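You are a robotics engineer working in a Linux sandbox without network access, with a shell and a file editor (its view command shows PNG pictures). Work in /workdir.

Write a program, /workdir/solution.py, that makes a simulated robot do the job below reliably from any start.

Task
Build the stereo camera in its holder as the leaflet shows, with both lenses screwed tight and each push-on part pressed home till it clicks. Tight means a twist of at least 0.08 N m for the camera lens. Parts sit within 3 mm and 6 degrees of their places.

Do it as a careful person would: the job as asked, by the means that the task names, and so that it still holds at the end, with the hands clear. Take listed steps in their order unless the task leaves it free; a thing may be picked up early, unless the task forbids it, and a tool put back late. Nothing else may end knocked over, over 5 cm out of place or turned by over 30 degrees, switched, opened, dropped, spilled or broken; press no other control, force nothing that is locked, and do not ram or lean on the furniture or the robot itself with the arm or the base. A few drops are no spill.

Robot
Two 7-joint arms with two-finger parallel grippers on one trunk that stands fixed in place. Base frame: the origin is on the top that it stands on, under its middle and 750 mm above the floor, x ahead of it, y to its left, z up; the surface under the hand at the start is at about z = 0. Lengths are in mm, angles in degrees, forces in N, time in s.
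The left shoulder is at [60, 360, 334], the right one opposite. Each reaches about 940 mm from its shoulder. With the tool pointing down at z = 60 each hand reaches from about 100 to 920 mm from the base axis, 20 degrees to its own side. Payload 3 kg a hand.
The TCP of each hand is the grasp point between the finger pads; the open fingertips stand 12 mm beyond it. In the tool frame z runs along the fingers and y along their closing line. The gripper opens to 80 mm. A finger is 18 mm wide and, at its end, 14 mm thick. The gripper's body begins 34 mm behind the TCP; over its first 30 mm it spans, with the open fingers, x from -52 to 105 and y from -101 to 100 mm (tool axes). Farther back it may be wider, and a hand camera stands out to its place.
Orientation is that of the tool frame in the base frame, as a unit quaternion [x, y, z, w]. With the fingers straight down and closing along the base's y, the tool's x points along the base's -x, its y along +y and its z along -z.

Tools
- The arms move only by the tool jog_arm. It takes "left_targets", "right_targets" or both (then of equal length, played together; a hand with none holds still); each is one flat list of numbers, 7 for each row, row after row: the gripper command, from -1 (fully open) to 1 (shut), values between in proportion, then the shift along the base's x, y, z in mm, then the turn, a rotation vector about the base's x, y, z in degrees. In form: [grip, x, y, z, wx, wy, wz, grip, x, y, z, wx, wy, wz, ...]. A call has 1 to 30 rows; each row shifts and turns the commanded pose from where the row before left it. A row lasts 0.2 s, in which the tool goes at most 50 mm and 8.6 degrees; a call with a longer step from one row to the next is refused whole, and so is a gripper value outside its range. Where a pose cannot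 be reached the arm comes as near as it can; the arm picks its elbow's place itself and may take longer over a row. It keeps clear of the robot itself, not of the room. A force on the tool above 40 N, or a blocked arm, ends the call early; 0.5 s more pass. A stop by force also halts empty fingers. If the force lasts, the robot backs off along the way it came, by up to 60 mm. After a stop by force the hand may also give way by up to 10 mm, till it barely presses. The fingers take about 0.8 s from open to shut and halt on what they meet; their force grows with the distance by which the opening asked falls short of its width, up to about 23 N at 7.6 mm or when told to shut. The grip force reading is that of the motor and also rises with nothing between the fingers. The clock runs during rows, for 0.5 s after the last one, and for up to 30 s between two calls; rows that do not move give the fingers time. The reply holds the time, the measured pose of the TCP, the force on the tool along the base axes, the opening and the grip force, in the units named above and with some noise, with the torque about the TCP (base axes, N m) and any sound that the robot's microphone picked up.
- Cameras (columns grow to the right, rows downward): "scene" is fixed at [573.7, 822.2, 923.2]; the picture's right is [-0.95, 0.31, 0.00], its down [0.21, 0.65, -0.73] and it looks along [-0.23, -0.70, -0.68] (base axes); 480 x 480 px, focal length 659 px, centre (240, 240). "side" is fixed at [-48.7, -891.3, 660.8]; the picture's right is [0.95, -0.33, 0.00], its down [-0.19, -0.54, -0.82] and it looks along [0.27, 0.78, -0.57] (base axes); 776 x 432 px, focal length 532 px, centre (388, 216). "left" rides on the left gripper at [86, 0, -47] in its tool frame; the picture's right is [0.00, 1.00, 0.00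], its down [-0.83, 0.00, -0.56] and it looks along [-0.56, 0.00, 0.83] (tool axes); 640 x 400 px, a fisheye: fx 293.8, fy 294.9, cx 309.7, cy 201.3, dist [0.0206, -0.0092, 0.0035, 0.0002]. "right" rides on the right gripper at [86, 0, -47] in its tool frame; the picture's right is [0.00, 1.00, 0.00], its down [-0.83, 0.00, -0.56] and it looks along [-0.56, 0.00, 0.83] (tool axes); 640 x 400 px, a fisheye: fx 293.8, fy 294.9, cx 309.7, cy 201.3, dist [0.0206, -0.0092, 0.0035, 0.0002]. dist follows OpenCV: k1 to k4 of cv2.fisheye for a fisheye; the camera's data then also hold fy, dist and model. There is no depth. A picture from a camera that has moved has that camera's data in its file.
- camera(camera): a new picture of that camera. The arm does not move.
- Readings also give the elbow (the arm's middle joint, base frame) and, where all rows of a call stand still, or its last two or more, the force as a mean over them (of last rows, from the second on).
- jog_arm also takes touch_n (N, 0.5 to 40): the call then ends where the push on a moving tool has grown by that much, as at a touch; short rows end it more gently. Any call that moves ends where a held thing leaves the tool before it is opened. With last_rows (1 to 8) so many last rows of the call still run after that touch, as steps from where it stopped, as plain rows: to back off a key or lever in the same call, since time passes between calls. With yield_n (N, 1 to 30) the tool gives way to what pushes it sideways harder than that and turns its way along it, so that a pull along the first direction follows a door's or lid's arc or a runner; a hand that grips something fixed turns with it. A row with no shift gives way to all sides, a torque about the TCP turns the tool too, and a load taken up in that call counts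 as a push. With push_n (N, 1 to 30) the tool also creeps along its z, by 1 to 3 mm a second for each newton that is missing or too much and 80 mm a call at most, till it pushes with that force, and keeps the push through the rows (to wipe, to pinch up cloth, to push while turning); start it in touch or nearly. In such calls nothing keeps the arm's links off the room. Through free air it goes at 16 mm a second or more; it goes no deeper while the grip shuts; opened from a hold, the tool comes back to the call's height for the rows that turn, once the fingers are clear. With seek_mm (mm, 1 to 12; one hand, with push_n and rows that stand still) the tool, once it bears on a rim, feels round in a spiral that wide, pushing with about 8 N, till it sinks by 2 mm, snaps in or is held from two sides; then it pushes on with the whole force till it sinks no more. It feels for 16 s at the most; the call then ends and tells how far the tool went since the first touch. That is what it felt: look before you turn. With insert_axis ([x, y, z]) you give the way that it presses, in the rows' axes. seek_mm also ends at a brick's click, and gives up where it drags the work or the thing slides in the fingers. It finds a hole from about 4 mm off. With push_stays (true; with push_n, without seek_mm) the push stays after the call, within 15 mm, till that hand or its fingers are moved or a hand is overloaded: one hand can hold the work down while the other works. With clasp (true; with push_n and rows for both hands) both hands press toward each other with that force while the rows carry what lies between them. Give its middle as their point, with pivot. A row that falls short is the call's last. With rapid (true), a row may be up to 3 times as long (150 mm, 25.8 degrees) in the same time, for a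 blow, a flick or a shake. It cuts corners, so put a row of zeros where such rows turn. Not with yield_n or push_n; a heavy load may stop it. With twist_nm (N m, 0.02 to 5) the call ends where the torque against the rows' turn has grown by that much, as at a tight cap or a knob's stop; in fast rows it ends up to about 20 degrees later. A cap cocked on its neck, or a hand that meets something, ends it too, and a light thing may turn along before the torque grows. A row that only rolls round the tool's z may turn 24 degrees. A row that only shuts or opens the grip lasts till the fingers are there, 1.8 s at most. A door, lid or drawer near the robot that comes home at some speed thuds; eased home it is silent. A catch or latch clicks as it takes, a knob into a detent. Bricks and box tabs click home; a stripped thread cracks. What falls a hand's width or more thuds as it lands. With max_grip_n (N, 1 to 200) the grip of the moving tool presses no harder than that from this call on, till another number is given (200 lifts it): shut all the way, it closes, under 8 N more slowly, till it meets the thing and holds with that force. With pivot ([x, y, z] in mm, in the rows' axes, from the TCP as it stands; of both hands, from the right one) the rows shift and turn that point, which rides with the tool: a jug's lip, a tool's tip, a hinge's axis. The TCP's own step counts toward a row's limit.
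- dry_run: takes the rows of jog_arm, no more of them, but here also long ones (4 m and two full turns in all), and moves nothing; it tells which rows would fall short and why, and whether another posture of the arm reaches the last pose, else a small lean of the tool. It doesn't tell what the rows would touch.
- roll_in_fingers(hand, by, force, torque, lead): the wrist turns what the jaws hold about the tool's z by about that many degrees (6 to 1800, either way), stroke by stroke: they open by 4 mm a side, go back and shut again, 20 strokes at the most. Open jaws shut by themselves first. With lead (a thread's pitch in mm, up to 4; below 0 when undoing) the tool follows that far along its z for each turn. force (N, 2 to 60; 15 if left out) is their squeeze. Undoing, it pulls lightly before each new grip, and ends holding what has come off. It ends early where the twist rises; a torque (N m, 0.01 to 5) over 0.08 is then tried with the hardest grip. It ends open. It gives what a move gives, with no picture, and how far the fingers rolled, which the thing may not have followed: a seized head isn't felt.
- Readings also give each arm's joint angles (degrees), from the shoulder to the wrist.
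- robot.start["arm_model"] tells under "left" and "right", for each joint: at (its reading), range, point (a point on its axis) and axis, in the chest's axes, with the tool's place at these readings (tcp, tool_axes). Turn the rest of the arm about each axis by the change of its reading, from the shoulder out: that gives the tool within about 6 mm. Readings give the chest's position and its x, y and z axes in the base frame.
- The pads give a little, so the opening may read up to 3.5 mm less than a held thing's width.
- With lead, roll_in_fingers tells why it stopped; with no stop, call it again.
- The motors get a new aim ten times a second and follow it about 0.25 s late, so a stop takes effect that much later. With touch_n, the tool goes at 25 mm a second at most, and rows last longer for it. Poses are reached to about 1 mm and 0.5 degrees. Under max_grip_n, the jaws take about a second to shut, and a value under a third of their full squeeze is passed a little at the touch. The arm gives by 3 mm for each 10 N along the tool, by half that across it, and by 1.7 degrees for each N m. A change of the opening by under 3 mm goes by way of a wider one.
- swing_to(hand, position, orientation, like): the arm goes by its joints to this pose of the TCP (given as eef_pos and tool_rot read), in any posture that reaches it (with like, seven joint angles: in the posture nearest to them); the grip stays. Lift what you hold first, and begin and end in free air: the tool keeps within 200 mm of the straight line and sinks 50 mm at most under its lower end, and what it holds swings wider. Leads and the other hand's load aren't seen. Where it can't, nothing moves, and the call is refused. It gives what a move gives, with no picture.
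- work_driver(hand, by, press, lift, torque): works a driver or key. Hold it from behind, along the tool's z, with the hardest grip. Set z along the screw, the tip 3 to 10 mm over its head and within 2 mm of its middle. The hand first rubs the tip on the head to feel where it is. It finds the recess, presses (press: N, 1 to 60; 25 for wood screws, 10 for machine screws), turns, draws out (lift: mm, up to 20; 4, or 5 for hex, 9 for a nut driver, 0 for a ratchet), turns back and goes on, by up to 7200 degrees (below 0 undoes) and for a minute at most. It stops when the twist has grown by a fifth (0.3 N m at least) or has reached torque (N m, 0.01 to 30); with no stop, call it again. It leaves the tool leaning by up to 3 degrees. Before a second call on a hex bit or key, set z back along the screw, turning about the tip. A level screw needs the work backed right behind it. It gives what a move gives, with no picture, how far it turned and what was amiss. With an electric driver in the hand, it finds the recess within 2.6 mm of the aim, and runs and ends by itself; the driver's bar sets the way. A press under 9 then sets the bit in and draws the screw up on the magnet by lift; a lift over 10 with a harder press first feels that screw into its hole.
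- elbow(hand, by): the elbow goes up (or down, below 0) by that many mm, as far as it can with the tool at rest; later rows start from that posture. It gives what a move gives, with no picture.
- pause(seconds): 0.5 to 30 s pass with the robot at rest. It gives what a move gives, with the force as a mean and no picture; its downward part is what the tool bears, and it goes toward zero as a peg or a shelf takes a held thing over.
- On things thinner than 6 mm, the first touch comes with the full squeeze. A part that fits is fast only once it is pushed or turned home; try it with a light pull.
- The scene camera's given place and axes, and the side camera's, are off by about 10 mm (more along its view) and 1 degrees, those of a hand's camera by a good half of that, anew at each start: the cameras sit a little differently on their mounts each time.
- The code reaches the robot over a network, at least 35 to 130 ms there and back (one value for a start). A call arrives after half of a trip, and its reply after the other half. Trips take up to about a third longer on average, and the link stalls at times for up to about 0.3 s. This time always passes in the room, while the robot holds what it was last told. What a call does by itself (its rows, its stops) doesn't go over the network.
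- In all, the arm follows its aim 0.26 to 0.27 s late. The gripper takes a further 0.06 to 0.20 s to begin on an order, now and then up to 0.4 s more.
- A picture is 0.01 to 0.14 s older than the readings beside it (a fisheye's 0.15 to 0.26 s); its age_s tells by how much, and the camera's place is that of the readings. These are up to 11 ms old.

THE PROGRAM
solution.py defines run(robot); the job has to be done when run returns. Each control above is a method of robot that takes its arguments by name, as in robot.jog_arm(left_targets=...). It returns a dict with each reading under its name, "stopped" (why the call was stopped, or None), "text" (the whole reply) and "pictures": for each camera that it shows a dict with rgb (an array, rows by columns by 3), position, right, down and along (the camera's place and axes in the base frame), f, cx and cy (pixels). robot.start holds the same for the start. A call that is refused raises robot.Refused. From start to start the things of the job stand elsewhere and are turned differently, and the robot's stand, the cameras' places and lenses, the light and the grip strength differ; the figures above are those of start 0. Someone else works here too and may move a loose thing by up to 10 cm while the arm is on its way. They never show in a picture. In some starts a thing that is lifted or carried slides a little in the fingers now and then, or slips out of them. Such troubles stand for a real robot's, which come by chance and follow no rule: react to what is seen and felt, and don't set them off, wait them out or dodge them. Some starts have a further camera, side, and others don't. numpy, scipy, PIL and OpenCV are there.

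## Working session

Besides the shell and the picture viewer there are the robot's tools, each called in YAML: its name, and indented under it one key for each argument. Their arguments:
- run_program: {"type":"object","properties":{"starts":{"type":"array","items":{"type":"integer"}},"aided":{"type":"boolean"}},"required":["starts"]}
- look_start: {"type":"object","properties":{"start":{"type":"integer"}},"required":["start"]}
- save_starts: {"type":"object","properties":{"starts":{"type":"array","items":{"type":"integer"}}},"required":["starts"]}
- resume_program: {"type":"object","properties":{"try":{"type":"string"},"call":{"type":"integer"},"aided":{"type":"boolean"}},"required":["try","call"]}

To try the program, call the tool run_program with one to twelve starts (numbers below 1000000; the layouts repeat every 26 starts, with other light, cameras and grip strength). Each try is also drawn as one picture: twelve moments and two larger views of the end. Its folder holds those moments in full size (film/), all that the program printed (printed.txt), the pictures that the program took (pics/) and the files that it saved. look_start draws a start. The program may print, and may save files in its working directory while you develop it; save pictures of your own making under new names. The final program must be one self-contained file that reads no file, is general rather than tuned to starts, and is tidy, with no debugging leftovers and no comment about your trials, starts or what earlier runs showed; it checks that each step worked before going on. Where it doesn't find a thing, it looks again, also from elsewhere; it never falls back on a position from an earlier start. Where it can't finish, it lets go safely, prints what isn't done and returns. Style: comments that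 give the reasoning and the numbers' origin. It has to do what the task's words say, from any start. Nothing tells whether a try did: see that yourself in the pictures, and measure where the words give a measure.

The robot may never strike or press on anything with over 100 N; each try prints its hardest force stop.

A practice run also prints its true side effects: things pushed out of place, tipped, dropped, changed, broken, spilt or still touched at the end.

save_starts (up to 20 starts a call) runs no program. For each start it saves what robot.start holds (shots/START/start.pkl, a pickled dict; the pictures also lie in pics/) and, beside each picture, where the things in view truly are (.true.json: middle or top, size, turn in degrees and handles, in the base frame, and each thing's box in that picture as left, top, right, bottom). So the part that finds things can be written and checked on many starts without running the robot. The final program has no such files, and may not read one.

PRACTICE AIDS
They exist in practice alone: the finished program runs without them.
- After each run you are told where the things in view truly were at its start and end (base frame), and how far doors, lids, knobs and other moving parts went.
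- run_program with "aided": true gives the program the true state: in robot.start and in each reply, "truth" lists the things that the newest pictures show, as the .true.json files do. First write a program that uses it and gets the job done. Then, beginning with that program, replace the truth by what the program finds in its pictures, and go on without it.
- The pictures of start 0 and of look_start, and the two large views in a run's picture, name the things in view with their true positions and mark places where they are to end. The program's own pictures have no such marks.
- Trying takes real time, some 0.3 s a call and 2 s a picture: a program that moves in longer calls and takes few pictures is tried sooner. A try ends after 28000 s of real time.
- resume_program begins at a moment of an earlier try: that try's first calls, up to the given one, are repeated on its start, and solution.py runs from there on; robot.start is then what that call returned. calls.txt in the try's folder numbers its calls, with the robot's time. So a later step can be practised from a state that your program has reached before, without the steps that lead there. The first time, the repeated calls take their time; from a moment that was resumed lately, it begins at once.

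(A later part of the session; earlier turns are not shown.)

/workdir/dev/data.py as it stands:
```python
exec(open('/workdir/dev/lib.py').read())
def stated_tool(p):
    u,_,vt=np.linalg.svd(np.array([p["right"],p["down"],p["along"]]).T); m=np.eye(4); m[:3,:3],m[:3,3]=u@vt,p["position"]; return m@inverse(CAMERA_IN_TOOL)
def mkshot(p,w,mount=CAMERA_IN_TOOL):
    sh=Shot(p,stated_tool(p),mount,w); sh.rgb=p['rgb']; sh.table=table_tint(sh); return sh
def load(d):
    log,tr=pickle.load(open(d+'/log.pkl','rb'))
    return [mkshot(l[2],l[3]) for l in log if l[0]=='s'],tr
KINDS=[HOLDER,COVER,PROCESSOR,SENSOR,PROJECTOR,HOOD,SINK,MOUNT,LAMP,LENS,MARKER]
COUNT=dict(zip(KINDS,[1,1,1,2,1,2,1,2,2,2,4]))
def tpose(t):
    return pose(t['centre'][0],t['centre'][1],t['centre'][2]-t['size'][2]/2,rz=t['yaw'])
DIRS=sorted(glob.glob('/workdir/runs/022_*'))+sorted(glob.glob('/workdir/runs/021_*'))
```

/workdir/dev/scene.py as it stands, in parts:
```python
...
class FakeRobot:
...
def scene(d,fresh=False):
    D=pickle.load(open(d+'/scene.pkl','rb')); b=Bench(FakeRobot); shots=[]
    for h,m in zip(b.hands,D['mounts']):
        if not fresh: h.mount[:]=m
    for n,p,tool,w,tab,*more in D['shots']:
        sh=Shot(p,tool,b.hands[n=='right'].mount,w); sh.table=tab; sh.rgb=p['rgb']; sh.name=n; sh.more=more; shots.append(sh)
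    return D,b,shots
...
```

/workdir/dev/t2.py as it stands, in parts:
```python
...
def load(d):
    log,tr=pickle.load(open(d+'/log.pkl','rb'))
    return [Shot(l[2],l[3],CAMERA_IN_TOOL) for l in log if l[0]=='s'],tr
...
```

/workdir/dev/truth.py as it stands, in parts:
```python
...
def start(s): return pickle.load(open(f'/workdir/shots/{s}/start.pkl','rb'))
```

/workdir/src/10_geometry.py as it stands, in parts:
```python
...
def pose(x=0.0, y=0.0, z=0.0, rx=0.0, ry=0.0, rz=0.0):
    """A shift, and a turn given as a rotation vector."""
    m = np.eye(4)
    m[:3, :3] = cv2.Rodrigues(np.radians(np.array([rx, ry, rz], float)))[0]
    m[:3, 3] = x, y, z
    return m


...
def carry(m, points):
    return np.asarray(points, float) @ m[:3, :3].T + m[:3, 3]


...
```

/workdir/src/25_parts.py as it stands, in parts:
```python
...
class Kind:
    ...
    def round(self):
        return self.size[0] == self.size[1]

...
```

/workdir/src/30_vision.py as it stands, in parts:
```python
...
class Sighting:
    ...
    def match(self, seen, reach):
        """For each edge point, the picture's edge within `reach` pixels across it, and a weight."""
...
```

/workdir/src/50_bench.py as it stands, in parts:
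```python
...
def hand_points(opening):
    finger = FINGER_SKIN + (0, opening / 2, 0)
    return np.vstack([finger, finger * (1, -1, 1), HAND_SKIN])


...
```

```bash
cd /workdir; tail -42 runs/032_start190/spy.txt | cut -c1-330
```

```text
467 jog r 5 g-0.20 {'touch_n': 6} t1065 [156.9 254.8  40.4] yaw135 tip-30 F [ 0.   0.5 -0.7] w 48.0 q [ 45  44  34 118  22  11 -88] 
468 jog r 5 g-0.20 {'touch_n': 6} t1067 [158.2 255.1  18.1] yaw135 tip-30 F [-0.4 -0.4  0.7] w 48.0 q [ 45  48  34 117  22  10 -89] 
469 jog r 1 g1.00  t1068 [158.1 255.1  18. ] yaw135 tip-30 F [ 0.5  0.8 -0.4] w 30.9 q [ 45  48  34 117  22  10 -89] 
470 camera right
   # bias [ 0.31 -0.17 -0.24] [0.   0.05 0.  ] share 0.85
471 dry right 20 every row is in reach
472 jog r 27 g1.00  t1078 [248.6 -59.4 105.7] yaw-15 tip-30 F [-0.7 -0.8 -1.4] w 30.9 q [ 96  24 -12 140 130 -33 -34] 
473 camera right
   # truth in hand [ 0.27 -0.5   0.65] tilt 0 yaw 66
   # load [-0.09 -0.1   0.09] [-0.    0.19 -0.  ] sunk 0.0 share 0.85 unmoved 0.82
   # refit holder [ 0.45 -0.25  0.48 -0.  ] share 0.89 [0.08 0.07 0.07 0.03]
474 jog r 1 g1.00  t1079 [250.  -59.7  98.1] yaw-15 tip-30 F [ 0.3 -0.3 -1.4] w 30.9 q [ 97  25 -13 139 129 -32 -33] 
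475 jog r 1 g1.00  t1080 [248.9 -60.2  95.8] yaw-15 tip-30 F [-0.5 -0.3 -0.2] w 30.9 q [ 97  26 -12 139 129 -32 -32] 
476 jog r 2 g1.00 {'touch_n': 5} t1081 [249.2 -60.4  90.2] yaw-15 tip-30 F [ 0.4 -0.7 -2. ] w 30.9 q [ 98  27 -13 140 128 -31 -30] 
477 jog r 1 g1.00 {'touch_n': 5} t1082 [249.  -60.5  87.4] yaw-15 tip-30 F [-0.4  0.5 -0.6] w 30.9 q [ 97  27 -13 140 128 -30 -31] 
478 jog r 5 g1.00 {'touch_n': 5} t1083 [250.1 -60.5  72.7] yaw-15 tip-30 F [ 0.5  0.4 -0.2] w 30.9 q [ 98  29 -13 139 127 -29 -28] 
479 jog r 5 g1.00 {'touch_n': 5} t1085 [249.5 -60.7  57.9] yaw-15 tip-30 F [ 0.9 -0.2 -0.1] w 30.9 q [100  32 -14 139 125 -27 -25] 
480 jog r 4 g1.00 {'touch_n': 5} t1086 [248.1 -60.1  50.4] yaw-15 tip-30 F [ 0.9 -0.7  0.6] w 30.9 q [101  34 -14 139 125 -26 -23] stopped in row 4 (right hand): the force on the tool changed by as much as 
   # sunk gap 0.70 off [-1.14  0.15] stalls 0
   # clicks 0
481 jog r 1 g-0.05  t1087 [248.1 -60.1  50.3] yaw-15 tip-30 F [-0.1 -0.6 -0.2] w 41.9 q [101  34 -14 139 125 -26 -23] 
482 jog r 3 g-0.05  t1088 [247.3 -60.2  95.6] yaw-15 tip-30 F [ 0.  -0.3 -0.5] w 41.9 q [ 96  25 -11 140 128 -32 -30] 
483 camera right
   # SEATED heat sink gap 0.70 [ 0.13 -0.19  0.02  0.18 -0.09 -0.  ] share 0.99 [0.13 0.3  0.19 0.48 0.41 2.  ]
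484 jog r 25 g-0.05  t1092 [ 323.3 -135.4  210.6] yaw-15 tip-23 F [-1.1  0.6 -0.3] w 41.9 q [144  13 -90 140 164 -32 -96] right hand out of reach, approached as far as the arm can: row 7 (row 7: joint 5, 6 at its end (1 is at the shoulder); short by 27.0 mm and 1.0 degrees)
   # TROUBLE the right arm doesn't reach where it has to go
485 jog r 4 g-0.05  t1092 [ 323.  -136.2  213.8] yaw-15 tip-23 F [-0.4 -0.8  0.1] w 41.9 q [146  12 -92 140 163 -33 -96] right hand out of reach, approached as far as the arm can: row 1 (row 1: joint 5, 6 at its end (1 is at the shoulder); short by 18.0 mm and 0.0 degrees)
486 jog r 19 g-0.05  t1093 [ 324.6 -137.6  214.6] yaw-15 tip-23 F [0.8 0.  0. ] w 41.9 q [146  12 -92 140 163 -33 -96] right hand out of reach, approached as far as the arm can: row 2 (row 2: joint 5, 6 at its end (1 is at the shoulder); short by 30.0 mm and 1.0 degrees)
487 jog r 9 g-0.05  t1094 [ 324.7 -138.5  216. ] yaw-15 tip-23 F [-0.2  0.2 -0.2] w 41.9 q [147  12 -94 140 163 -33 -96] right hand out of reach, approached as far as the arm can: row 1 (row 1: joint 5, 6 at its end (1 is at the shoulder); short by 19.0 mm and 0.0 degrees)
488 jog r 19 g-0.05  t1095 [ 326.2 -141.7  217.2] yaw-15 tip-23 F [-0.2 -0.4  0.3] w 41.9 q [150  12 -96 141 163 -33 -97] right hand out of reach, approached as far as the arm can: row 2 (row 2: joint 5, 6 at its end (1 is at the shoulder); short by 28.0 mm and 1.0 degrees)
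489 jog r 7 g-0.05  t1096 [ 326.5 -141.5  218.2] yaw-15 tip-23 F [ 0.1  0.5 -0.8] w 41.9 q [150  12 -97 141 163 -33 -97] right hand out of reach, approached as far as the arm can: row 1 (row 1: joint 5, 6 at its end (1 is at the shoulder); short by 24.0 mm and 0.0 degrees)
490 jog r 19 g-0.05  t1097 [ 326.2 -142.7  217.1] yaw-15 tip-23 F [0.  0.1 0.3] w 41.9 q [150  12 -97 141 163 -33 -97] right hand out of reach, approached as far as the arm can: row 2 (row 2: joint 5, 6 at its end (1 is at the shoulder); short by 33.0 mm and 2.0 degrees)
   # TROUBLE the right arm doesn't reach where it has to go
491 jog r 4 g-0.05  t1098 [ 326.1 -142.6  217.1] yaw-15 tip-23 F [-0.4  0.4 -0.8] w 41.9 q [150  12 -97 141 163 -33 -97] right hand out of reach, approached as far as the arm can: row 1 (row 1: joint 5, 6 at its end (1 is at the shoulder); short by 20.0 mm and 0.0 degrees)
492 jog r 19 g-0.05  t1099 [ 326.1 -142.6  217.1] yaw-15 tip-23 F [-0.4  0.1  0.3] w 41.9 q [150  12 -97 141 163 -33 -97] right hand out of reach, approached as far as the arm can: row 2 (row 2: joint 5, 6 at its end (1 is at the shoulder); short by 33.0 mm and 2.0 degrees)
493 jog r 9 g-0.05  t1100 [ 326.1 -142.6  217.1] yaw-15 tip-23 F [-0.5  0.8  0.1] w 41.9 q [150  12 -97 141 163 -33 -97] right hand out of reach, approached as far as the arm can: row 1 (row 1: joint 5, 6 at its end (1 is at the shoulder); short by 20.0 mm and 0.0 degrees)
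494 jog r 19 g-0.05  t1101 [ 326.5 -144.1  215.9] yaw-15 tip-24 F [ 0.6 -0.7 -0.6] w 41.9 q [149  12 -96 141 162 -33 -96] right hand out of reach, approached as far as the arm can: row 2 (row 2: joint 5, 6 at its end (1 is at the shoulder); short by 30.0 mm and 2.0 degrees)
495 jog r 7 g-0.05  t1102 [ 326.6 -144.2  216. ] yaw-15 tip-24 F [0.8 0.6 0.5] w 41.9 q [149  12 -96 141 162 -33 -96] right hand out of reach, approached as far as the arm can: row 1 (row 1: joint 5, 6 at its end (1 is at the shoulder); short by 25.0 mm and 0.0 degrees)
496 jog r 19 g-0.05  t1102 [ 330.  -151.   221.6] yaw-15 tip-24 F [ 0.6 -0.5 -0.2] w 41.9 q [ 155   12 -103  142  163  -33  -99] right hand out of reach, approached as far as the arm can: row 2 (row 2: joint 5, 6 at its end (1 is at the shoulder); short by 22.0 mm and 1.0 degrees)
   # GAVE UP
   # FAILED
   # REAL 1141 cpu 175
```

```bash
cd /workdir; grep -n "# PLAN\|# TROUBLE\|# SURVEY" runs/032_start189/spy.txt | cut -c1-200 | sed -n '1,22p;90,125p'
```

```text
43:   # SURVEY [249.84  -9.66] -90.00 [array([-6.38,  5.78,  3.74]), array([-0.52,  1.9 ,  4.58])] cpu 39
60:   # PLAN processor module [ 85.09 125.33] r y-54 t30 s0 h17 o16 c6.5 > r y-61 t30 s0 h17 o10 c1.7 [249.84  -9.66]
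93:   # PLAN pattern projector [256.49 403.7 ] r y59 t-15 s0 h24 o16 c2.6 > r y43 t-15 s0 h24 o10 c0.5 [249.84  -9.66]
109:   # TROUBLE dropped pattern projector
153:   # PLAN pattern projector [267.38 343.32] r y68 t0 s-6 h12 o16 c2.0 > r y-1 t0 s-6 h12 o10 c1.4 [ 440. -130.]
196:   # TROUBLE the pattern projector didn't stay where it was put
241:   # PLAN pattern projector [470.25 -40.75] r y-28 t0 s-5 h5 o16 c4.8 > r y48 t0 s-5 h5 o10 c6.8 [100.36 -50.66]
283:   # PLAN pattern projector [101.99 -50.71] r y-48 t40 s0 h5 o15 c3.4 > r y-50 t40 s0 h5 o10 c3.1 [101.4    3.29]
323:   # PLAN pattern projector [101.92   3.84] l y-68 t-15 s0 h5 o16 c1.7 > l y53 t-15 s0 h5 o10 c1.5 [ 457.   -129.61]
364:   # PLAN pattern projector [ 457.37 -131.25] l y53 t0 s0 h5 o16 c1.2 > l y53 t0 s0 h5 o10 c1.2 [ 457.   -129.79]
407:   # PLAN pattern projector [ 458.7  -130.08] l y53 t-35 s-6 h1 o16 c8.9 > l y50 t-35 s-6 h1 o10 c4.2 [98. 92.]
447:   # PLAN pattern projector [97.85 92.08] l y66 t30 s0 h24 o16 c1.7 > l y2 t30 s0 h24 o10 c1.0 [249.84  -9.66]
480:   # PLAN heat sink [ 88.99 212.82] l y3 t48 s0 h17 o16 c2.6 > l y17 t48 s0 h17 o10 c3.0 [249.84  -9.66]
496:   # TROUBLE dropped heat sink
538:   # PLAN heat sink [147.14 171.25] l y6 t30 s0 h5 o16 c3.9 > l y80 t30 s0 h5 o10 c3.8 [151.   -97.85]
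584:   # PLAN heat sink [151.15 -98.3 ] l y-98 t-15 s0 h10 o16 c2.7 > l y-98 t-15 s0 h10 o10 c2.7 [151.  -97.8]
630:   # PLAN heat sink [150.93 -97.61] l y-98 t-15 s0 h10 o16 c2.7 > l y-98 t-15 s0 h10 o10 c2.7 [151.  -97.8]
675:   # PLAN heat sink [149.66 -97.7 ] l y-98 t-15 s0 h10 o16 c2.8 > l y-98 t-15 s0 h10 o10 c2.7 [151.   -97.79]
722:   # PLAN heat sink [150.45 -97.3 ] l y-98 t-15 s0 h10 o15 c2.7 > l y-98 t-15 s0 h10 o9 c2.7 [151.   -97.78]
768:   # PLAN heat sink [150.82 -97.61] l y-98 t-15 s0 h10 o16 c2.7 > l y-98 t-15 s0 h10 o10 c2.7 [151.  -97.8]
815:   # PLAN heat sink [149.67 -97.41] l y-97 t-15 s0 h10 o16 c2.8 > l y-97 t-15 s0 h10 o10 c2.7 [150.99 -97.63]
862:   # PLAN heat sink [150.44 -97.16] l y-97 t-15 s0 h10 o16 c2.7 > l y-97 t-15 s0 h10 o10 c2.7 [150.99 -97.63]
3859:   # PLAN heat sink [150.89 -96.96] r y22 t15 s0 h5 o15 c1.9 > r y22 t15 s0 h5 o9 c2.0 [150.97 -97.37]
3903:   # PLAN heat sink [151.95 -97.25] r y22 t15 s0 h5 o16 c1.9 > r y22 t15 s0 h5 o10 c1.9 [150.97 -97.39]
3947:   # PLAN heat sink [150.83 -97.13] r y22 t15 s0 h5 o16 c1.9 > r y22 t15 s0 h5 o10 c1.9 [150.97 -97.37]
3990:   # PLAN heat sink [150.84 -96.48] r y22 t15 s0 h5 o16 c1.9 > r y22 t15 s0 h5 o10 c1.9 [150.97 -97.34]
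4034:   # PLAN heat sink [152.09 -96.9 ] r y22 t15 s0 h5 o16 c1.9 > r y22 t15 s0 h5 o10 c1.9 [150.97 -97.35]
4079:   # PLAN heat sink [151.6  -97.49] r y22 t15 s0 h5 o16 c1.9 > r y22 t15 s0 h5 o10 c1.9 [150.97 -97.39]
4122:   # PLAN heat sink [150.53 -96.98] r y22 t15 s0 h5 o15 c1.9 > r y22 t15 s0 h5 o9 c1.9 [150.97 -97.37]
4167:   # PLAN heat sink [152.06 -96.08] r y22 t15 s0 h5 o16 c1.9 > r y22 t15 s0 h5 o10 c1.9 [150.97 -97.37]
4211:   # PLAN heat sink [150.64 -96.85] r y22 t15 s0 h5 o16 c1.9 > r y22 t15 s0 h5 o10 c1.9 [150.97 -97.41]
4254:   # PLAN heat sink [149.87 -96.48] r y22 t15 s0 h5 o16 c1.9 > r y22 t15 s0 h5 o10 c2.0 [150.97 -97.38]
4297:   # PLAN heat sink [151.43 -96.57] r y22 t15 s0 h5 o16 c1.9 > r y22 t15 s0 h5 o10 c1.9 [150.97 -97.4 ]
4339:   # PLAN heat sink [150.58 -96.44] r y22 t15 s0 h5 o15 c1.9 > r y22 t15 s0 h5 o9 c1.9 [150.97 -97.35]
4381:   # PLAN heat sink [151.15 -97.17] r y38 t15 s5 h5 o16 c4.6 > r y-93 t15 s5 h5 o10 c9.4 [95.12 95.62]
4424:   # PLAN heat sink [ 93.28 109.63] r y-94 t40 s0 h10 o16 c4.4 > r y-27 t40 s0 h10 o10 c2.8 [132.52  68.36]
4466:   # PLAN heat sink [144.35  61.19] r y152 t-25 s0 h10 o16 c4.1 > r y61 t-25 s0 h10 o10 c2.8 [117.67   4.5 ]
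4506:   # PLAN heat sink [124.75  16.98] r y61 t-25 s-5 h10 o16 c3.2 > r y152 t-25 s-5 h10 o10 c4.5 [132.48  68.31]
4547:   # PLAN heat sink [141.9   57.99] l y-37 t0 s0 h5 o16 c4.4 > l y-127 t0 s0 h5 o10 c5.2 [133.72  58.46]
4587:   # PLAN heat sink [147.51  67.67] r y-101 t15 s0 h5 o15 c3.4 > r y-35 t15 s0 h5 o9 c1.7 [139.8 -92.4]
4626:   # PLAN heat sink [ 146.35 -105.  ] r y144 t-15 s0 h10 o16 c3.5 > r y48 t-15 s0 h10 o10 c4.8 [116.4 -50.2]
4667:   # PLAN heat sink [127.98 -43.55] r y33 t0 s-5 h5 o15 c5.1 > r y123 t0 s-5 h5 o10 c4.3 [117.76 -40.43]
4706:   # PLAN heat sink [117.38 -40.33] l y13 t40 s6 h5 o16 c8.7 > l y52 t40 s6 h5 o10 c4.6 [ 437.61 -130.  ]
4748:   # PLAN heat sink [ 442.68 -133.26] l y36 t0 s0 h14 o16 c0.2 > l y2 t0 s0 h14 o10 c0.3 [249.84  -9.66]
4784:   # PLAN image sensor [299.25 212.9 ] l y15 t15 s0 h16 o16 c0.4 > l y57 t15 s0 h16 o10 c0.9 [249.84  65.34]
4799:   # TROUBLE dropped image sensor
4842:   # PLAN image sensor [274.77 352.32] r y105 t0 s0 h14 o16 c1.3 > r y114 t0 s0 h14 o10 c1.1 [249.84  65.34]
4858:   # TROUBLE dropped image sensor
```

View /workdir/start0/pics/000_side.png

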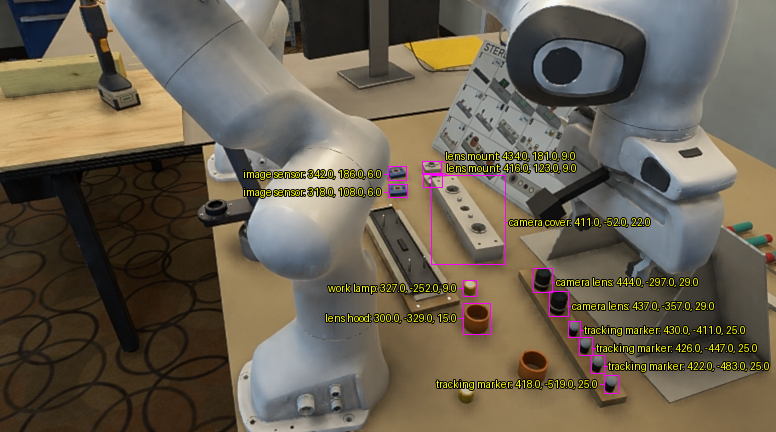

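View /workdir/start0/pics/000_scene.png

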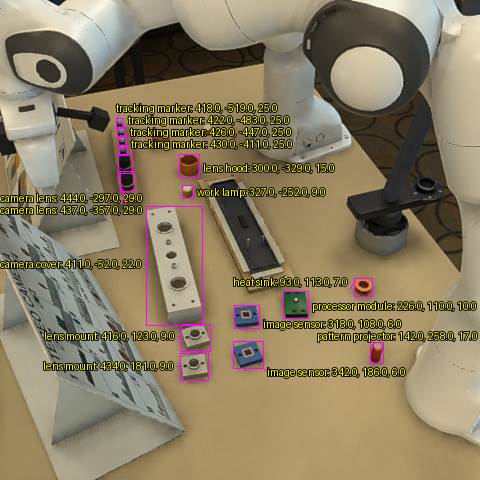

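```bash
cd /workdir; sed -n '153,196p' runs/032_start189/spy.txt | cut -c1-230; ls dev shots | tr '\n' ' '; cat dev/scene.py dev/vwalls.py
```

```text
   # PLAN pattern projector [267.38 343.32] r y68 t0 s-6 h12 o16 c2.0 > r y-1 t0 s-6 h12 o10 c1.4 [ 440. -130.]
131 dry right 18 every row is in reach
132 jog r 30 g0.15  t283 [348.2 274.4 124.8] yaw128 tip0 F [0.5 0.2 0.8] w 34.1 q [ 42  45  30  90 -26  53 -48] 
133 jog r 6 g0.15  t285 [272.6 338.   77.8] yaw141 tip-0 F [ 0.2 -0.4 -0.6] w 34.1 q [ 51  55  30  79 -30  53 -53] 
134 jog r 4 g0.15 {'touch_n': 6} t286 [272.  340.8  61.8] yaw141 tip-0 F [ 0.9 -0.4  0. ] w 34.1 q [ 52  57  29  78 -31  53 -53] 
135 jog r 6 g0.15 {'touch_n': 6} t288 [271.7 339.5  36.5] yaw141 tip0 F [ 0.2 -0.2 -0.1] w 34.1 q [ 53  60  28  77 -32  51 -52] 
136 jog r 1 g0.15  t289 [272.3 340.6  35.8] yaw141 tip0 F [0.6 0.5 0.3] w 34.1 q [ 53  60  28  76 -32  51 -53] 
137 jog r 1 g0.15  t290 [272.2 338.8  33.9] yaw141 tip0 F [0.9 0.2 0.5] w 34.1 q [ 53  60  28  77 -32  51 -53] 
138 jog r 1 g0.15  t290 [272.5 339.6  35.2] yaw141 tip0 F [0.3 0.4 1.3] w 34.1 q [ 52  60  28  77 -32  51 -53] 
139 jog r 1 g1.00  t292 [272.2 339.5  35. ] yaw141 tip0 F [-0.7 -0.6 -0.6] w 16.9 q [ 53  60  28  77 -32  51 -53] 
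140 camera right
   # bias [ 2.58  0.12 -1.02] [ 0.   -1.78  0.  ] share 0.95
141 dry right 23 every row is in reach
142 jog r 28 g1.00  t301 [ 435.9 -131.2   44.5] yaw30 tip2 F [-0.5  0.  -0.3] w 16.9 q [ 16  20  12 146 -15  17  12] 
143 jog r 1 g1.00  t302 [ 437.1 -132.4   36.3] yaw30 tip2 F [ 0.1 -0.4 -0.3] w 16.9 q [ 16  22  12 145 -15  16  12] 
144 jog r 1 g1.00  t303 [ 437.5 -131.5   36.4] yaw30 tip2 F [-0.2 -0.1 -0.3] w 16.9 q [ 16  22  12 145 -16  17  12] 
145 jog r 1 g1.00  t304 [ 437.3 -131.5   34.7] yaw30 tip2 F [ 0.3  0.5 -0.1] w 16.9 q [ 17  22  11 145 -16  16  14] 
146 jog r 2 g1.00 {'touch_n': 5} t305 [ 437.  -132.5   29.9] yaw30 tip2 F [-0.1 -0.3 -1.1] w 16.9 q [ 16  23  12 145 -16  15  12] 
147 jog r 2 g1.00 {'touch_n': 5} t306 [ 437.5 -131.5   26.3] yaw30 tip2 F [ 0.   0.4 -0.5] w 16.9 q [ 17  23  11 145 -16  15  13] 
148 jog r 2 g1.00 {'touch_n': 5} t307 [ 437.6 -131.3   24.3] yaw30 tip2 F [ 0.  -0.3  0.5] w 16.9 q [ 17  24  11 144 -17  15  13] stopped in row 2 (right hand): the force on the tool changed by as much as 
   # sunk gap 1.44 off [0.64 0.59] stalls 0
149 jog r 1 g0.30  t308 [ 437.5 -131.3   24.3] yaw30 tip2 F [ 0.2 -0.3 -0.8] w 28.0 q [ 17  24  11 144 -17  15  13] 
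150 jog r 3 g0.30  t310 [ 435.9 -131.3   69.7] yaw30 tip2 F [-0.1 -0.8 -0.6] w 28.0 q [ 14  16  15 146 -12  21  10] 
151 jog r 25 g0.30  t315 [ 367.4 -454.4  599.7] yaw-17 tip-0 F [0.2 0.6 0.3] w 28.0 q [-11 -37  -4 113  -2 103   3] 
152 dry left 17 every row is in reach
153 jog l 30 g0.90  t322 [442.1 -90.1 255.3] yaw-57 tip-15 F [ 0.1 -0.2  0.2] w 3.7 q [ 18   8  32 127  -4  32  -5] 
154 jog l 6 g0.90  t324 [ 428.  -112.6   92. ] yaw-60 tip-15 F [0.  0.3 0.8] w 3.7 q [ 30  29  19 126 -25  13   9] 
155 camera left
156 jog l 30 g0.90  t331 [414.6 409.2 530.7] yaw7 tip-2 F [-0.2  0.3 -0.1] w 3.7 q [-13 -36   4 124   2  90  -4] 
157 jog l 6 g0.90  t333 [367.6 452.7 599.4] yaw17 tip-0 F [-0.5  0.   0.8] w 3.7 q [-17 -36   0 113   0 103   0] 
158 dry right 13 every row is in reach
159 jog r 25 g0.90  t339 [ 425.2 -141.2   91.8] yaw40 tip-15 F [0.  0.7 0.1] w 4.2 q [ 18  10  18 158  25  -4 -31] 
160 camera right
161 jog r 25 g0.90  t344 [ 365.  -453.8  598.9] yaw-17 tip0 F [ 0.2 -0.6 -0.7] w 4.2 q [ -7 -37  -6 113  -4 104   4] 
162 dry left 18 every row is in reach
163 jog l 30 g0.90  t351 [451.7 -72.9 261.6] yaw-143 tip19 F [0.3 0.2 0. ] w 3.7 q [ 25  12  29 116 -30  57 -73] 
164 jog l 7 g0.90  t353 [ 415.6 -138.4   91.3] yaw-160 tip20 F [0.  0.8 0.7] w 3.7 q [ 35  34  24 113 -52  43 -64] 
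165 camera left
   # peak [467. -85.  85.] 0.28
   # peak [425. -97.  46.] 0.24
   # EXAMINE pattern projector 3 [466.6  -84.76  81.76] tilt 35 low 62.8 share 0.30 lead -75
   # EXAMINE pattern projector 3 [ 435.71 -100.61   38.69] tilt 127 low 22.2 share 0.26 lead -169
   # EXAMINE pattern projector 3 [ 444.46 -122.62   16.04] tilt 1 low -1.1 share 0.34 lead -115
   # TROUBLE the pattern projector didn't stay where it was put
dev: base.py cam0.py crop.py data.py dims.py drops.py exp.py last.sh lib.py mk.sh mont.py mount0.pkl ov.py par0.pkl par1.pkl relview.py run_exp.py run_job.py run_survey.py run_x.py scene.py show.py spy.py src_026 src_028 src_030b src_old summ.sh sv.py t1.py t10.py t11.py t12.py t13.py t2.py t3.py t4.py t5.py t6.py t7.py t8.py t9.py tab.py tamper.py truth.py vfar.py vloc.py vplan.py vrescue.py vslide.py vstray.py vwalls.py why.py  shots: 0 1 10 11 12 13 14 15 16 17 18 19 2 20 21 22 23 24 25 3 4 5 6 7 8 9 exec(open('/workdir/dev/data.py').read())
class FakeRobot:
    start=pickle.load(open('/workdir/shots/0/start.pkl','rb'))
def scene(d,fresh=False):
    D=pickle.load(open(d+'/scene.pkl','rb')); b=Bench(FakeRobot); shots=[]
    for h,m in zip(b.hands,D['mounts']):
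        if not fresh: h.mount[:]=m
    for n,p,tool,w,tab,*more in D['shots']:
        sh=Shot(p,tool,b.hands[n=='right'].mount,w); sh.table=tab; sh.rgb=p['rgb']; sh.name=n; sh.more=more; shots.append(sh)
    return D,b,shots
def recal(b,shots,verbose=True):
    far=[s for s in shots if s.tool[2,3]>250]
    H=finds(far[:6],HOLDER,(PLAN_X>100)&(PLAN_X<520),2)[0][1]; out=[]
    for h in b.hands:
        mine=[min([s for s in far[:6] if s.name==h.name],key=lambda s:apart(s.camera,H))]+[s for s in shots if s.name==h.name and s.tool[2,3]<250]
        P=calibrate_on_holder(mine,H); d=inverse(CAMERA_IN_TOOL)@h.mount; out.append(P)
        if verbose: print('CAL',h.name,len(mine),P[:3,3],'%.2f'%yaw_of(P),d[:3,3],turn_between(np.eye(4),d))
    return out
BYNAME={k.name:k for k in KINDS}
def bench_of(d):
    D=pickle.load(open(d+'/scene.pkl','rb')); b=Bench(FakeRobot)
    b.holder=Thing(HOLDER,D['holder']); b.things=[Thing(BYNAME[n],p) for n,p in D['things']]; b.walls=D['walls']; b.rack=rack_under(b.things)
    return b
def fmt(s): return '%s y%d t%d s%d h%d o%d c%.1f'%(s.hand.name[0],s.hand.polar(s.tool)[3],*s.grasp.hold[:3],s.opening-s.grasp.width,s.cost)
exec(open('/workdir/dev/scene.py').read())
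ims=[]
for r in sys.argv[1:]:
    D,b,shots=scene('/workdir/runs/'+r)
    t=plan_view(shots[:6],0.0)+shots[0].table; rgb=np.exp(t@np.linalg.inv(np.float32([[1 / 3, 1, 0], [1 / 3, -1, -1], [1 / 3, 0, 1]])))-6
    im=np.clip(rgb*1.2,0,255).astype(np.uint8).copy()
    for lv,c in ((1,(255,0,0)),(200,(0,255,0))):
        m=(D['walls']>lv).astype(np.uint8); im[(m-cv2.erode(m,np.ones((3,3))))>0]=c
    ims.append(cv2.resize(im[::-1,::-1],None,fx=1.5,fy=1.5))
grid(ims,1,'/workdir/v/m.png')
```

```bash
cd /workdir; cat dev/data.py | head -20; cat dev/lib.py | head -40; python dev/vwalls.py 029_start131 029_start133 029_start141
```

```text
exec(open('/workdir/dev/lib.py').read())
def stated_tool(p):
    u,_,vt=np.linalg.svd(np.array([p["right"],p["down"],p["along"]]).T); m=np.eye(4); m[:3,:3],m[:3,3]=u@vt,p["position"]; return m@inverse(CAMERA_IN_TOOL)
def mkshot(p,w,mount=CAMERA_IN_TOOL):
    sh=Shot(p,stated_tool(p),mount,w); sh.rgb=p['rgb']; sh.table=table_tint(sh); return sh
def load(d):
    log,tr=pickle.load(open(d+'/log.pkl','rb'))
    return [mkshot(l[2],l[3]) for l in log if l[0]=='s'],tr
KINDS=[HOLDER,COVER,PROCESSOR,SENSOR,PROJECTOR,HOOD,SINK,MOUNT,LAMP,LENS,MARKER]
COUNT=dict(zip(KINDS,[1,1,1,2,1,2,1,2,2,2,4]))
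def tpose(t):
    return pose(t['centre'][0],t['centre'][1],t['centre'][2]-t['size'][2]/2,rz=t['yaw'])
DIRS=sorted(glob.glob('/workdir/runs/022_*'))+sorted(glob.glob('/workdir/runs/021_*'))
import glob, pickle, json, sys, os
for _f in sorted(glob.glob('/workdir/src/[0-8]*.py')):
    exec(compile(open(_f).read(), _f, 'exec'))
say=lambda *a: None
np.set_printoptions(suppress=True, precision=2, linewidth=200)
def grid(ims,cols,f):
    ims=list(ims)
    while len(ims)%cols: ims.append(np.zeros_like(ims[0]))
    cv2.imwrite(f,np.vstack([np.hstack(ims[i:i+cols]) for i in range(0,len(ims),cols)])[:,:,::-1])
def overlay(s,seen,n=380,label='',pad=12,gamma=.75):
    pts,found,nor,w=s.match(seen,1.5); px=s.shot.pixels(carry(seen,pts))
    if len(px)==0: return np.zeros((n,n,3),np.uint8)
    c=(px.min(0)+px.max(0))/2; size=(px.max(0)-px.min(0)).max()+2*pad; k=n/size
    A=np.array([[-k,0,n/2+k*c[0]],[0,-k,n/2+k*c[1]]])
    im=cv2.warpAffine(s.shot.rgb,A,(n,n),flags=cv2.INTER_CUBIC); im=(255*(im/255.)**gamma).astype(np.uint8)
    for p,f,ww in zip(px,found,w):
        q=A@[*p,1]; ok=ww>0 and np.linalg.norm(p-f)<1
        cv2.circle(im,(int(q[0]*16),int(q[1]*16)),20,(0,255,0) if ok else (255,0,255),-1,cv2.LINE_AA,4)
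    cv2.putText(im,label,(3,n-6),0,.45,(255,255,255),1)
    return im
```

View /workdir/v/m.png

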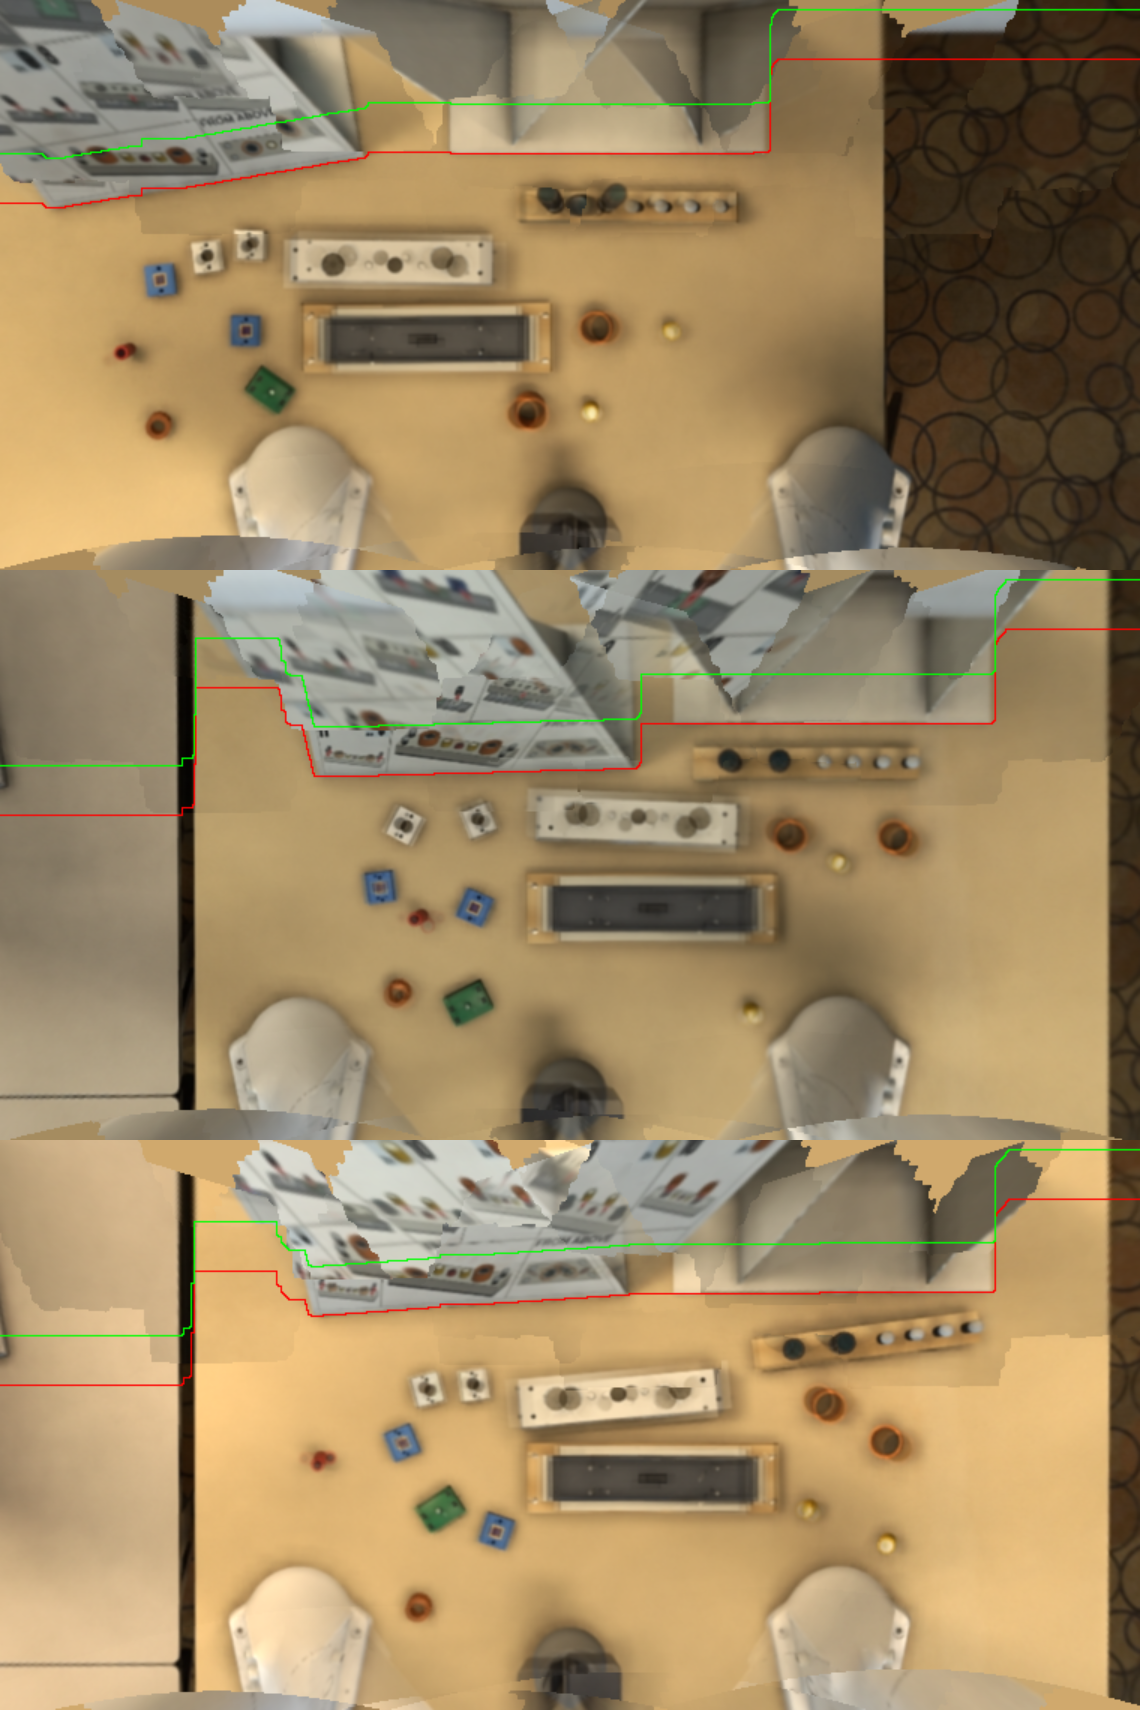

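```bash
cd /workdir; python - <<'E'
import glob,re
for f in sorted(glob.glob('runs/0[23][0-9]_*/spy.txt')):
    if f<'runs/026': continue
    ep=[];cur=None;reach=0;sw=0
    for l in open(f):
        m=re.match(r'(\d+) (jog|swi|rol) (.) .* q \[([-\d ]+)\]',l)
        if 'out of reach' in l and ' jog ' in l: reach+=1
        if ' swi ' in l or 'swing_to' in l: sw+=1
        if m:
            q=list(map(int,m[4].split()))
            if abs(q[4])>100:
                if not cur: cur=[m[1],m[3],q]; ep.append(cur)
            else: cur=None
    print(f[5:-8],'reach',reach,'swings',sw,len(ep),[(e[0],e[1],e[2][4:6]) for e in ep][:8])
E
python - <<'E'
import pickle,json
s=pickle.load(open('/workdir/shots/0/start.pkl','rb'))
print(s.keys()); print(json.dumps(s['arm_model'],default=lambda a:a.tolist())[:2600])
E
grep -n "arm_model" dev/*.py | head
```

```text
026_start94 reach 48 swings 0 2 [('535', 'r', [-124, 83]), ('545', 'r', [-103, 15])]
026_start95 reach 2 swings 0 1 [('131', 'r', [101, 14])]
027_start95 reach 0 swings 3 0 []
028_start100 reach 0 swings 8 1 [('289', 'l', [162, 14])]
028_start101 reach 0 swings 5 0 []
028_start102 reach 0 swings 2 0 []
028_start103 reach 0 swings 5 0 []
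028_start105 reach 0 swings 3 1 [('71', 'l', [-128, 58])]
028_start116 reach 0 swings 9 0 []
028_start117 reach 1 swings 1 0 []
028_start121 reach 0 swings 4 0 []
028_start96 reach 0 swings 6 0 []
028_start97 reach 0 swings 10 0 []
028_start98 reach 0 swings 9 3 [('533', 'r', [-149, 43]), ('682', 'r', [110, -2]), ('704', 'r', [108, 1])]
028_start99 reach 0 swings 7 0 []
029_start130 reach 0 swings 3 0 []
029_start131 reach 2 swings 3 0 []
029_start132 reach 0 swings 1 0 []
029_start133 reach 0 swings 4 0 []
029_start135 reach 0 swings 5 0 []
029_start136 reach 0 swings 6 0 []
029_start137 reach 0 swings 6 0 []
029_start140 reach 0 swings 4 0 []
029_start141 reach 0 swings 3 0 []
029_start142 reach 0 swings 4 1 [('273', 'r', [114, -13])]
030_start156 reach 0 swings 8 0 []
030_start158 reach 0 swings 8 0 []
030_start159 reach 0 swings 9 0 []
030_start160 reach 1 swings 11 0 []
030_start161 reach 0 swings 8 0 []
030_start162 reach 0 swings 9 0 []
030_start163 reach 0 swings 11 0 []
030_start164 reach 0 swings 6 0 []
030_start165 reach 0 swings 10 0 []
030_start166 reach 0 swings 15 0 []
030_start169 reach 0 swings 12 0 []
030_start173 reach 0 swings 14 0 []
031_start182 reach 0 swings 19 0 []
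031_start183 reach 0 swings 15 1 [('686', 'l', [-107, 15])]
032_start184 reach 0 swings 6 0 []
032_start185 reach 0 swings 15 0 []
032_start187 reach 0 swings 21 0 []
032_start188 reach 0 swings 9 0 []
032_start189 reach 1 swings 68 3 [('339', 'l', [-114, 78]), ('1645', 'r', [102, 1]), ('3799', 'r', [106, 2])]
032_start190 reach 13 swings 12 1 [('472', 'r', [130, -33])]
dict_keys(['stopped', 'text', 'time', 'left_eef_pos', 'left_tool_rot', 'left_contact_force', 'left_moment', 'left_grip_width', 'left_grip_force', 'left_joint angles', 'left_elbow', 'right_eef_pos', 'right_tool_rot', 'right_contact_force', 'right_moment', 'right_grip_width', 'right_grip_force', 'right_joint angles', 'right_elbow', 'chest position', 'chest axes', 'pictures', 'arm_model'])
{"left": {"at": [32.23, 21.73, 5.18, 93.83, -2.12, 64.53, 37.97], "range": [[-164.0, 164.0], [-99.0, 99.0], [-164.0, 164.0], [6.0, 174.0], [-164.0, 164.0], [-33.0, 179.0], [-209.0, 119.0]], "point": [[60.0, 360.0, 0.0], [60.0, 360.0, 0.0], [159.0, 297.6, 293.6], [219.6, 250.6, 263.2], [522.8, 18.0, 172.5], [522.8, 18.0, 172.5], [592.2, -36.1, 65.5]], "axis": [[0.0, 0.0, -1.0], [0.5333, 0.8459, 0.0], [-0.3132, 0.1975, -0.9289], [0.602, 0.7978, -0.0334], [-0.7119, 0.5553, 0.4299], [0.615, 0.7885, 0.0], [0.0, 0.0001, 1.0]], "slides": [false, false, false, false, false, false, false], "tcp": [592.2, -36.1, -34.5], "tool_axes": [[-1.0, -0.0004, 0.0], [-0.0004, 1.0, -0.0001], [0.0, -0.0001, -1.0]]}, "right": {"at": [-34.51, -41.15, 4.18, 160.08, 3.14, 61.03, -32.91], "range": [[-164.0, 164.0], [-99.0, 99.0], [-164.0, 164.0], [6.0, 174.0], [-164.0, 164.0], [-33.0, 179.0], [-209.0, 119.0]], "point": [[60.0, -360.0, 0.0], [60.0, -360.0, 0.0], [-111.3, -242.2, 238.0], [-56.9, -272.3, 292.1], [261.2, -472.6, 178.2], [261.2, -472.6, 178.2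], [335.1, -520.4, 71.2]], "axis": [[0.0, 0.0, 1.0], [0.5666, 0.824, 0.0], [-0.5422, 0.3728, 0.753], [0.5199, 0.8529, -0.0479], [0.7347, -0.4751, -0.4843], [0.543, 0.8397, 0.0], [0.0001, 0.0, -1.0]], "slides": [false, false, false, false, false, false, false], "tcp": [335.1, -520.4, -28.8], "tool_axes": [[-1.0, -0.0004, -0.0001], [-0.0004, 1.0, 0.0], [0.0001, 0.0, -1.0]]}}
dev/run_x.py:6:    print(robot.start['arm_model'])
```

```bash
cd /workdir; cp -r src dev/src_032; grep -h "swing_to REFUSED" runs/0[23]*/spy.txt | cut -d' ' -f2- | cut -c1-200 | sed 's/[0-9]\+/N/g' | sort | uniq -c | sort -rn | head; grep -h -B1 "swing_to REFUSED" runs/03*/spy.txt | grep -o "jog . \|q \[[^]]*\]" | paste - - | head -12
python - <<'E'
exec(open('/workdir/dev/scene.py').read())
def tool_at(name,joints):
    model,m=FakeRobot.start['arm_model'][name],pose(*FakeRobot.start['chest position'])
    for at,point,axis,angle in zip(model['at'],model['point'],model['axis'],joints):
        m=m@pose(*point,*np.multiply(axis,angle-at))@pose(*np.negative(point))
    t=pose(*model['tcp']); t[:3,:3]=np.transpose(model['tool_axes']); return m@t
q=np.array([150,12,-97,141,163,-33,-97.]); g=np.array([-17,-38,0,113,0,105,0.])
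for s in np.linspace(0,1,11):
    t=tool_at('right',q+s*(g-q)); print(s.round(1),t[:3,3],t[:3,2],carry(t,hand_points(40))[:,2].min())
E
```

```text
      5 swing_to REFUSED it found no way there; nothing moved
jog l 	q [-156   76  151  105  -46  139   67]
jog l 	q [-156   76  151  105  -46  139   68]
jog l 	q [-156   76  151  104  -46  140   69]
0.0 [ 324.71 -143.97  216.22] [ 0.37 -0.1  -0.92] 201.45137342241335
0.1 [ 419.05 -128.59  219.  ] [ 0.5   0.1  -0.86] 196.69043809646132
0.2 [ 501.4  -111.4   244.05] [ 0.57  0.33 -0.75] 211.5389355556349
0.3 [ 566.53 -102.18  295.14] [ 0.58  0.55 -0.6 ] 238.18889797041916
0.4 [ 607.41 -109.82  367.25] [ 0.52  0.72 -0.45] 293.3167364296403
0.5 [ 618.36 -137.35  445.87] [ 0.43  0.83 -0.36] 364.63453444298716
0.6 [ 599.85 -181.62  512.99] [ 0.32  0.87 -0.38] 434.3838833561914
0.7 [ 559.36 -238.26  556.46] [ 0.24  0.82 -0.52] 490.51399239314424
0.8 [ 505.15 -305.51  576.91] [ 0.2   0.65 -0.74] 534.639675063777
0.9 [ 438.47 -380.53  587.5 ] [ 0.15  0.35 -0.93] 563.2704274183503
1.0 [ 354.45 -450.17  605.93] [ 0.  0. -1.] 593.9247973260138
```

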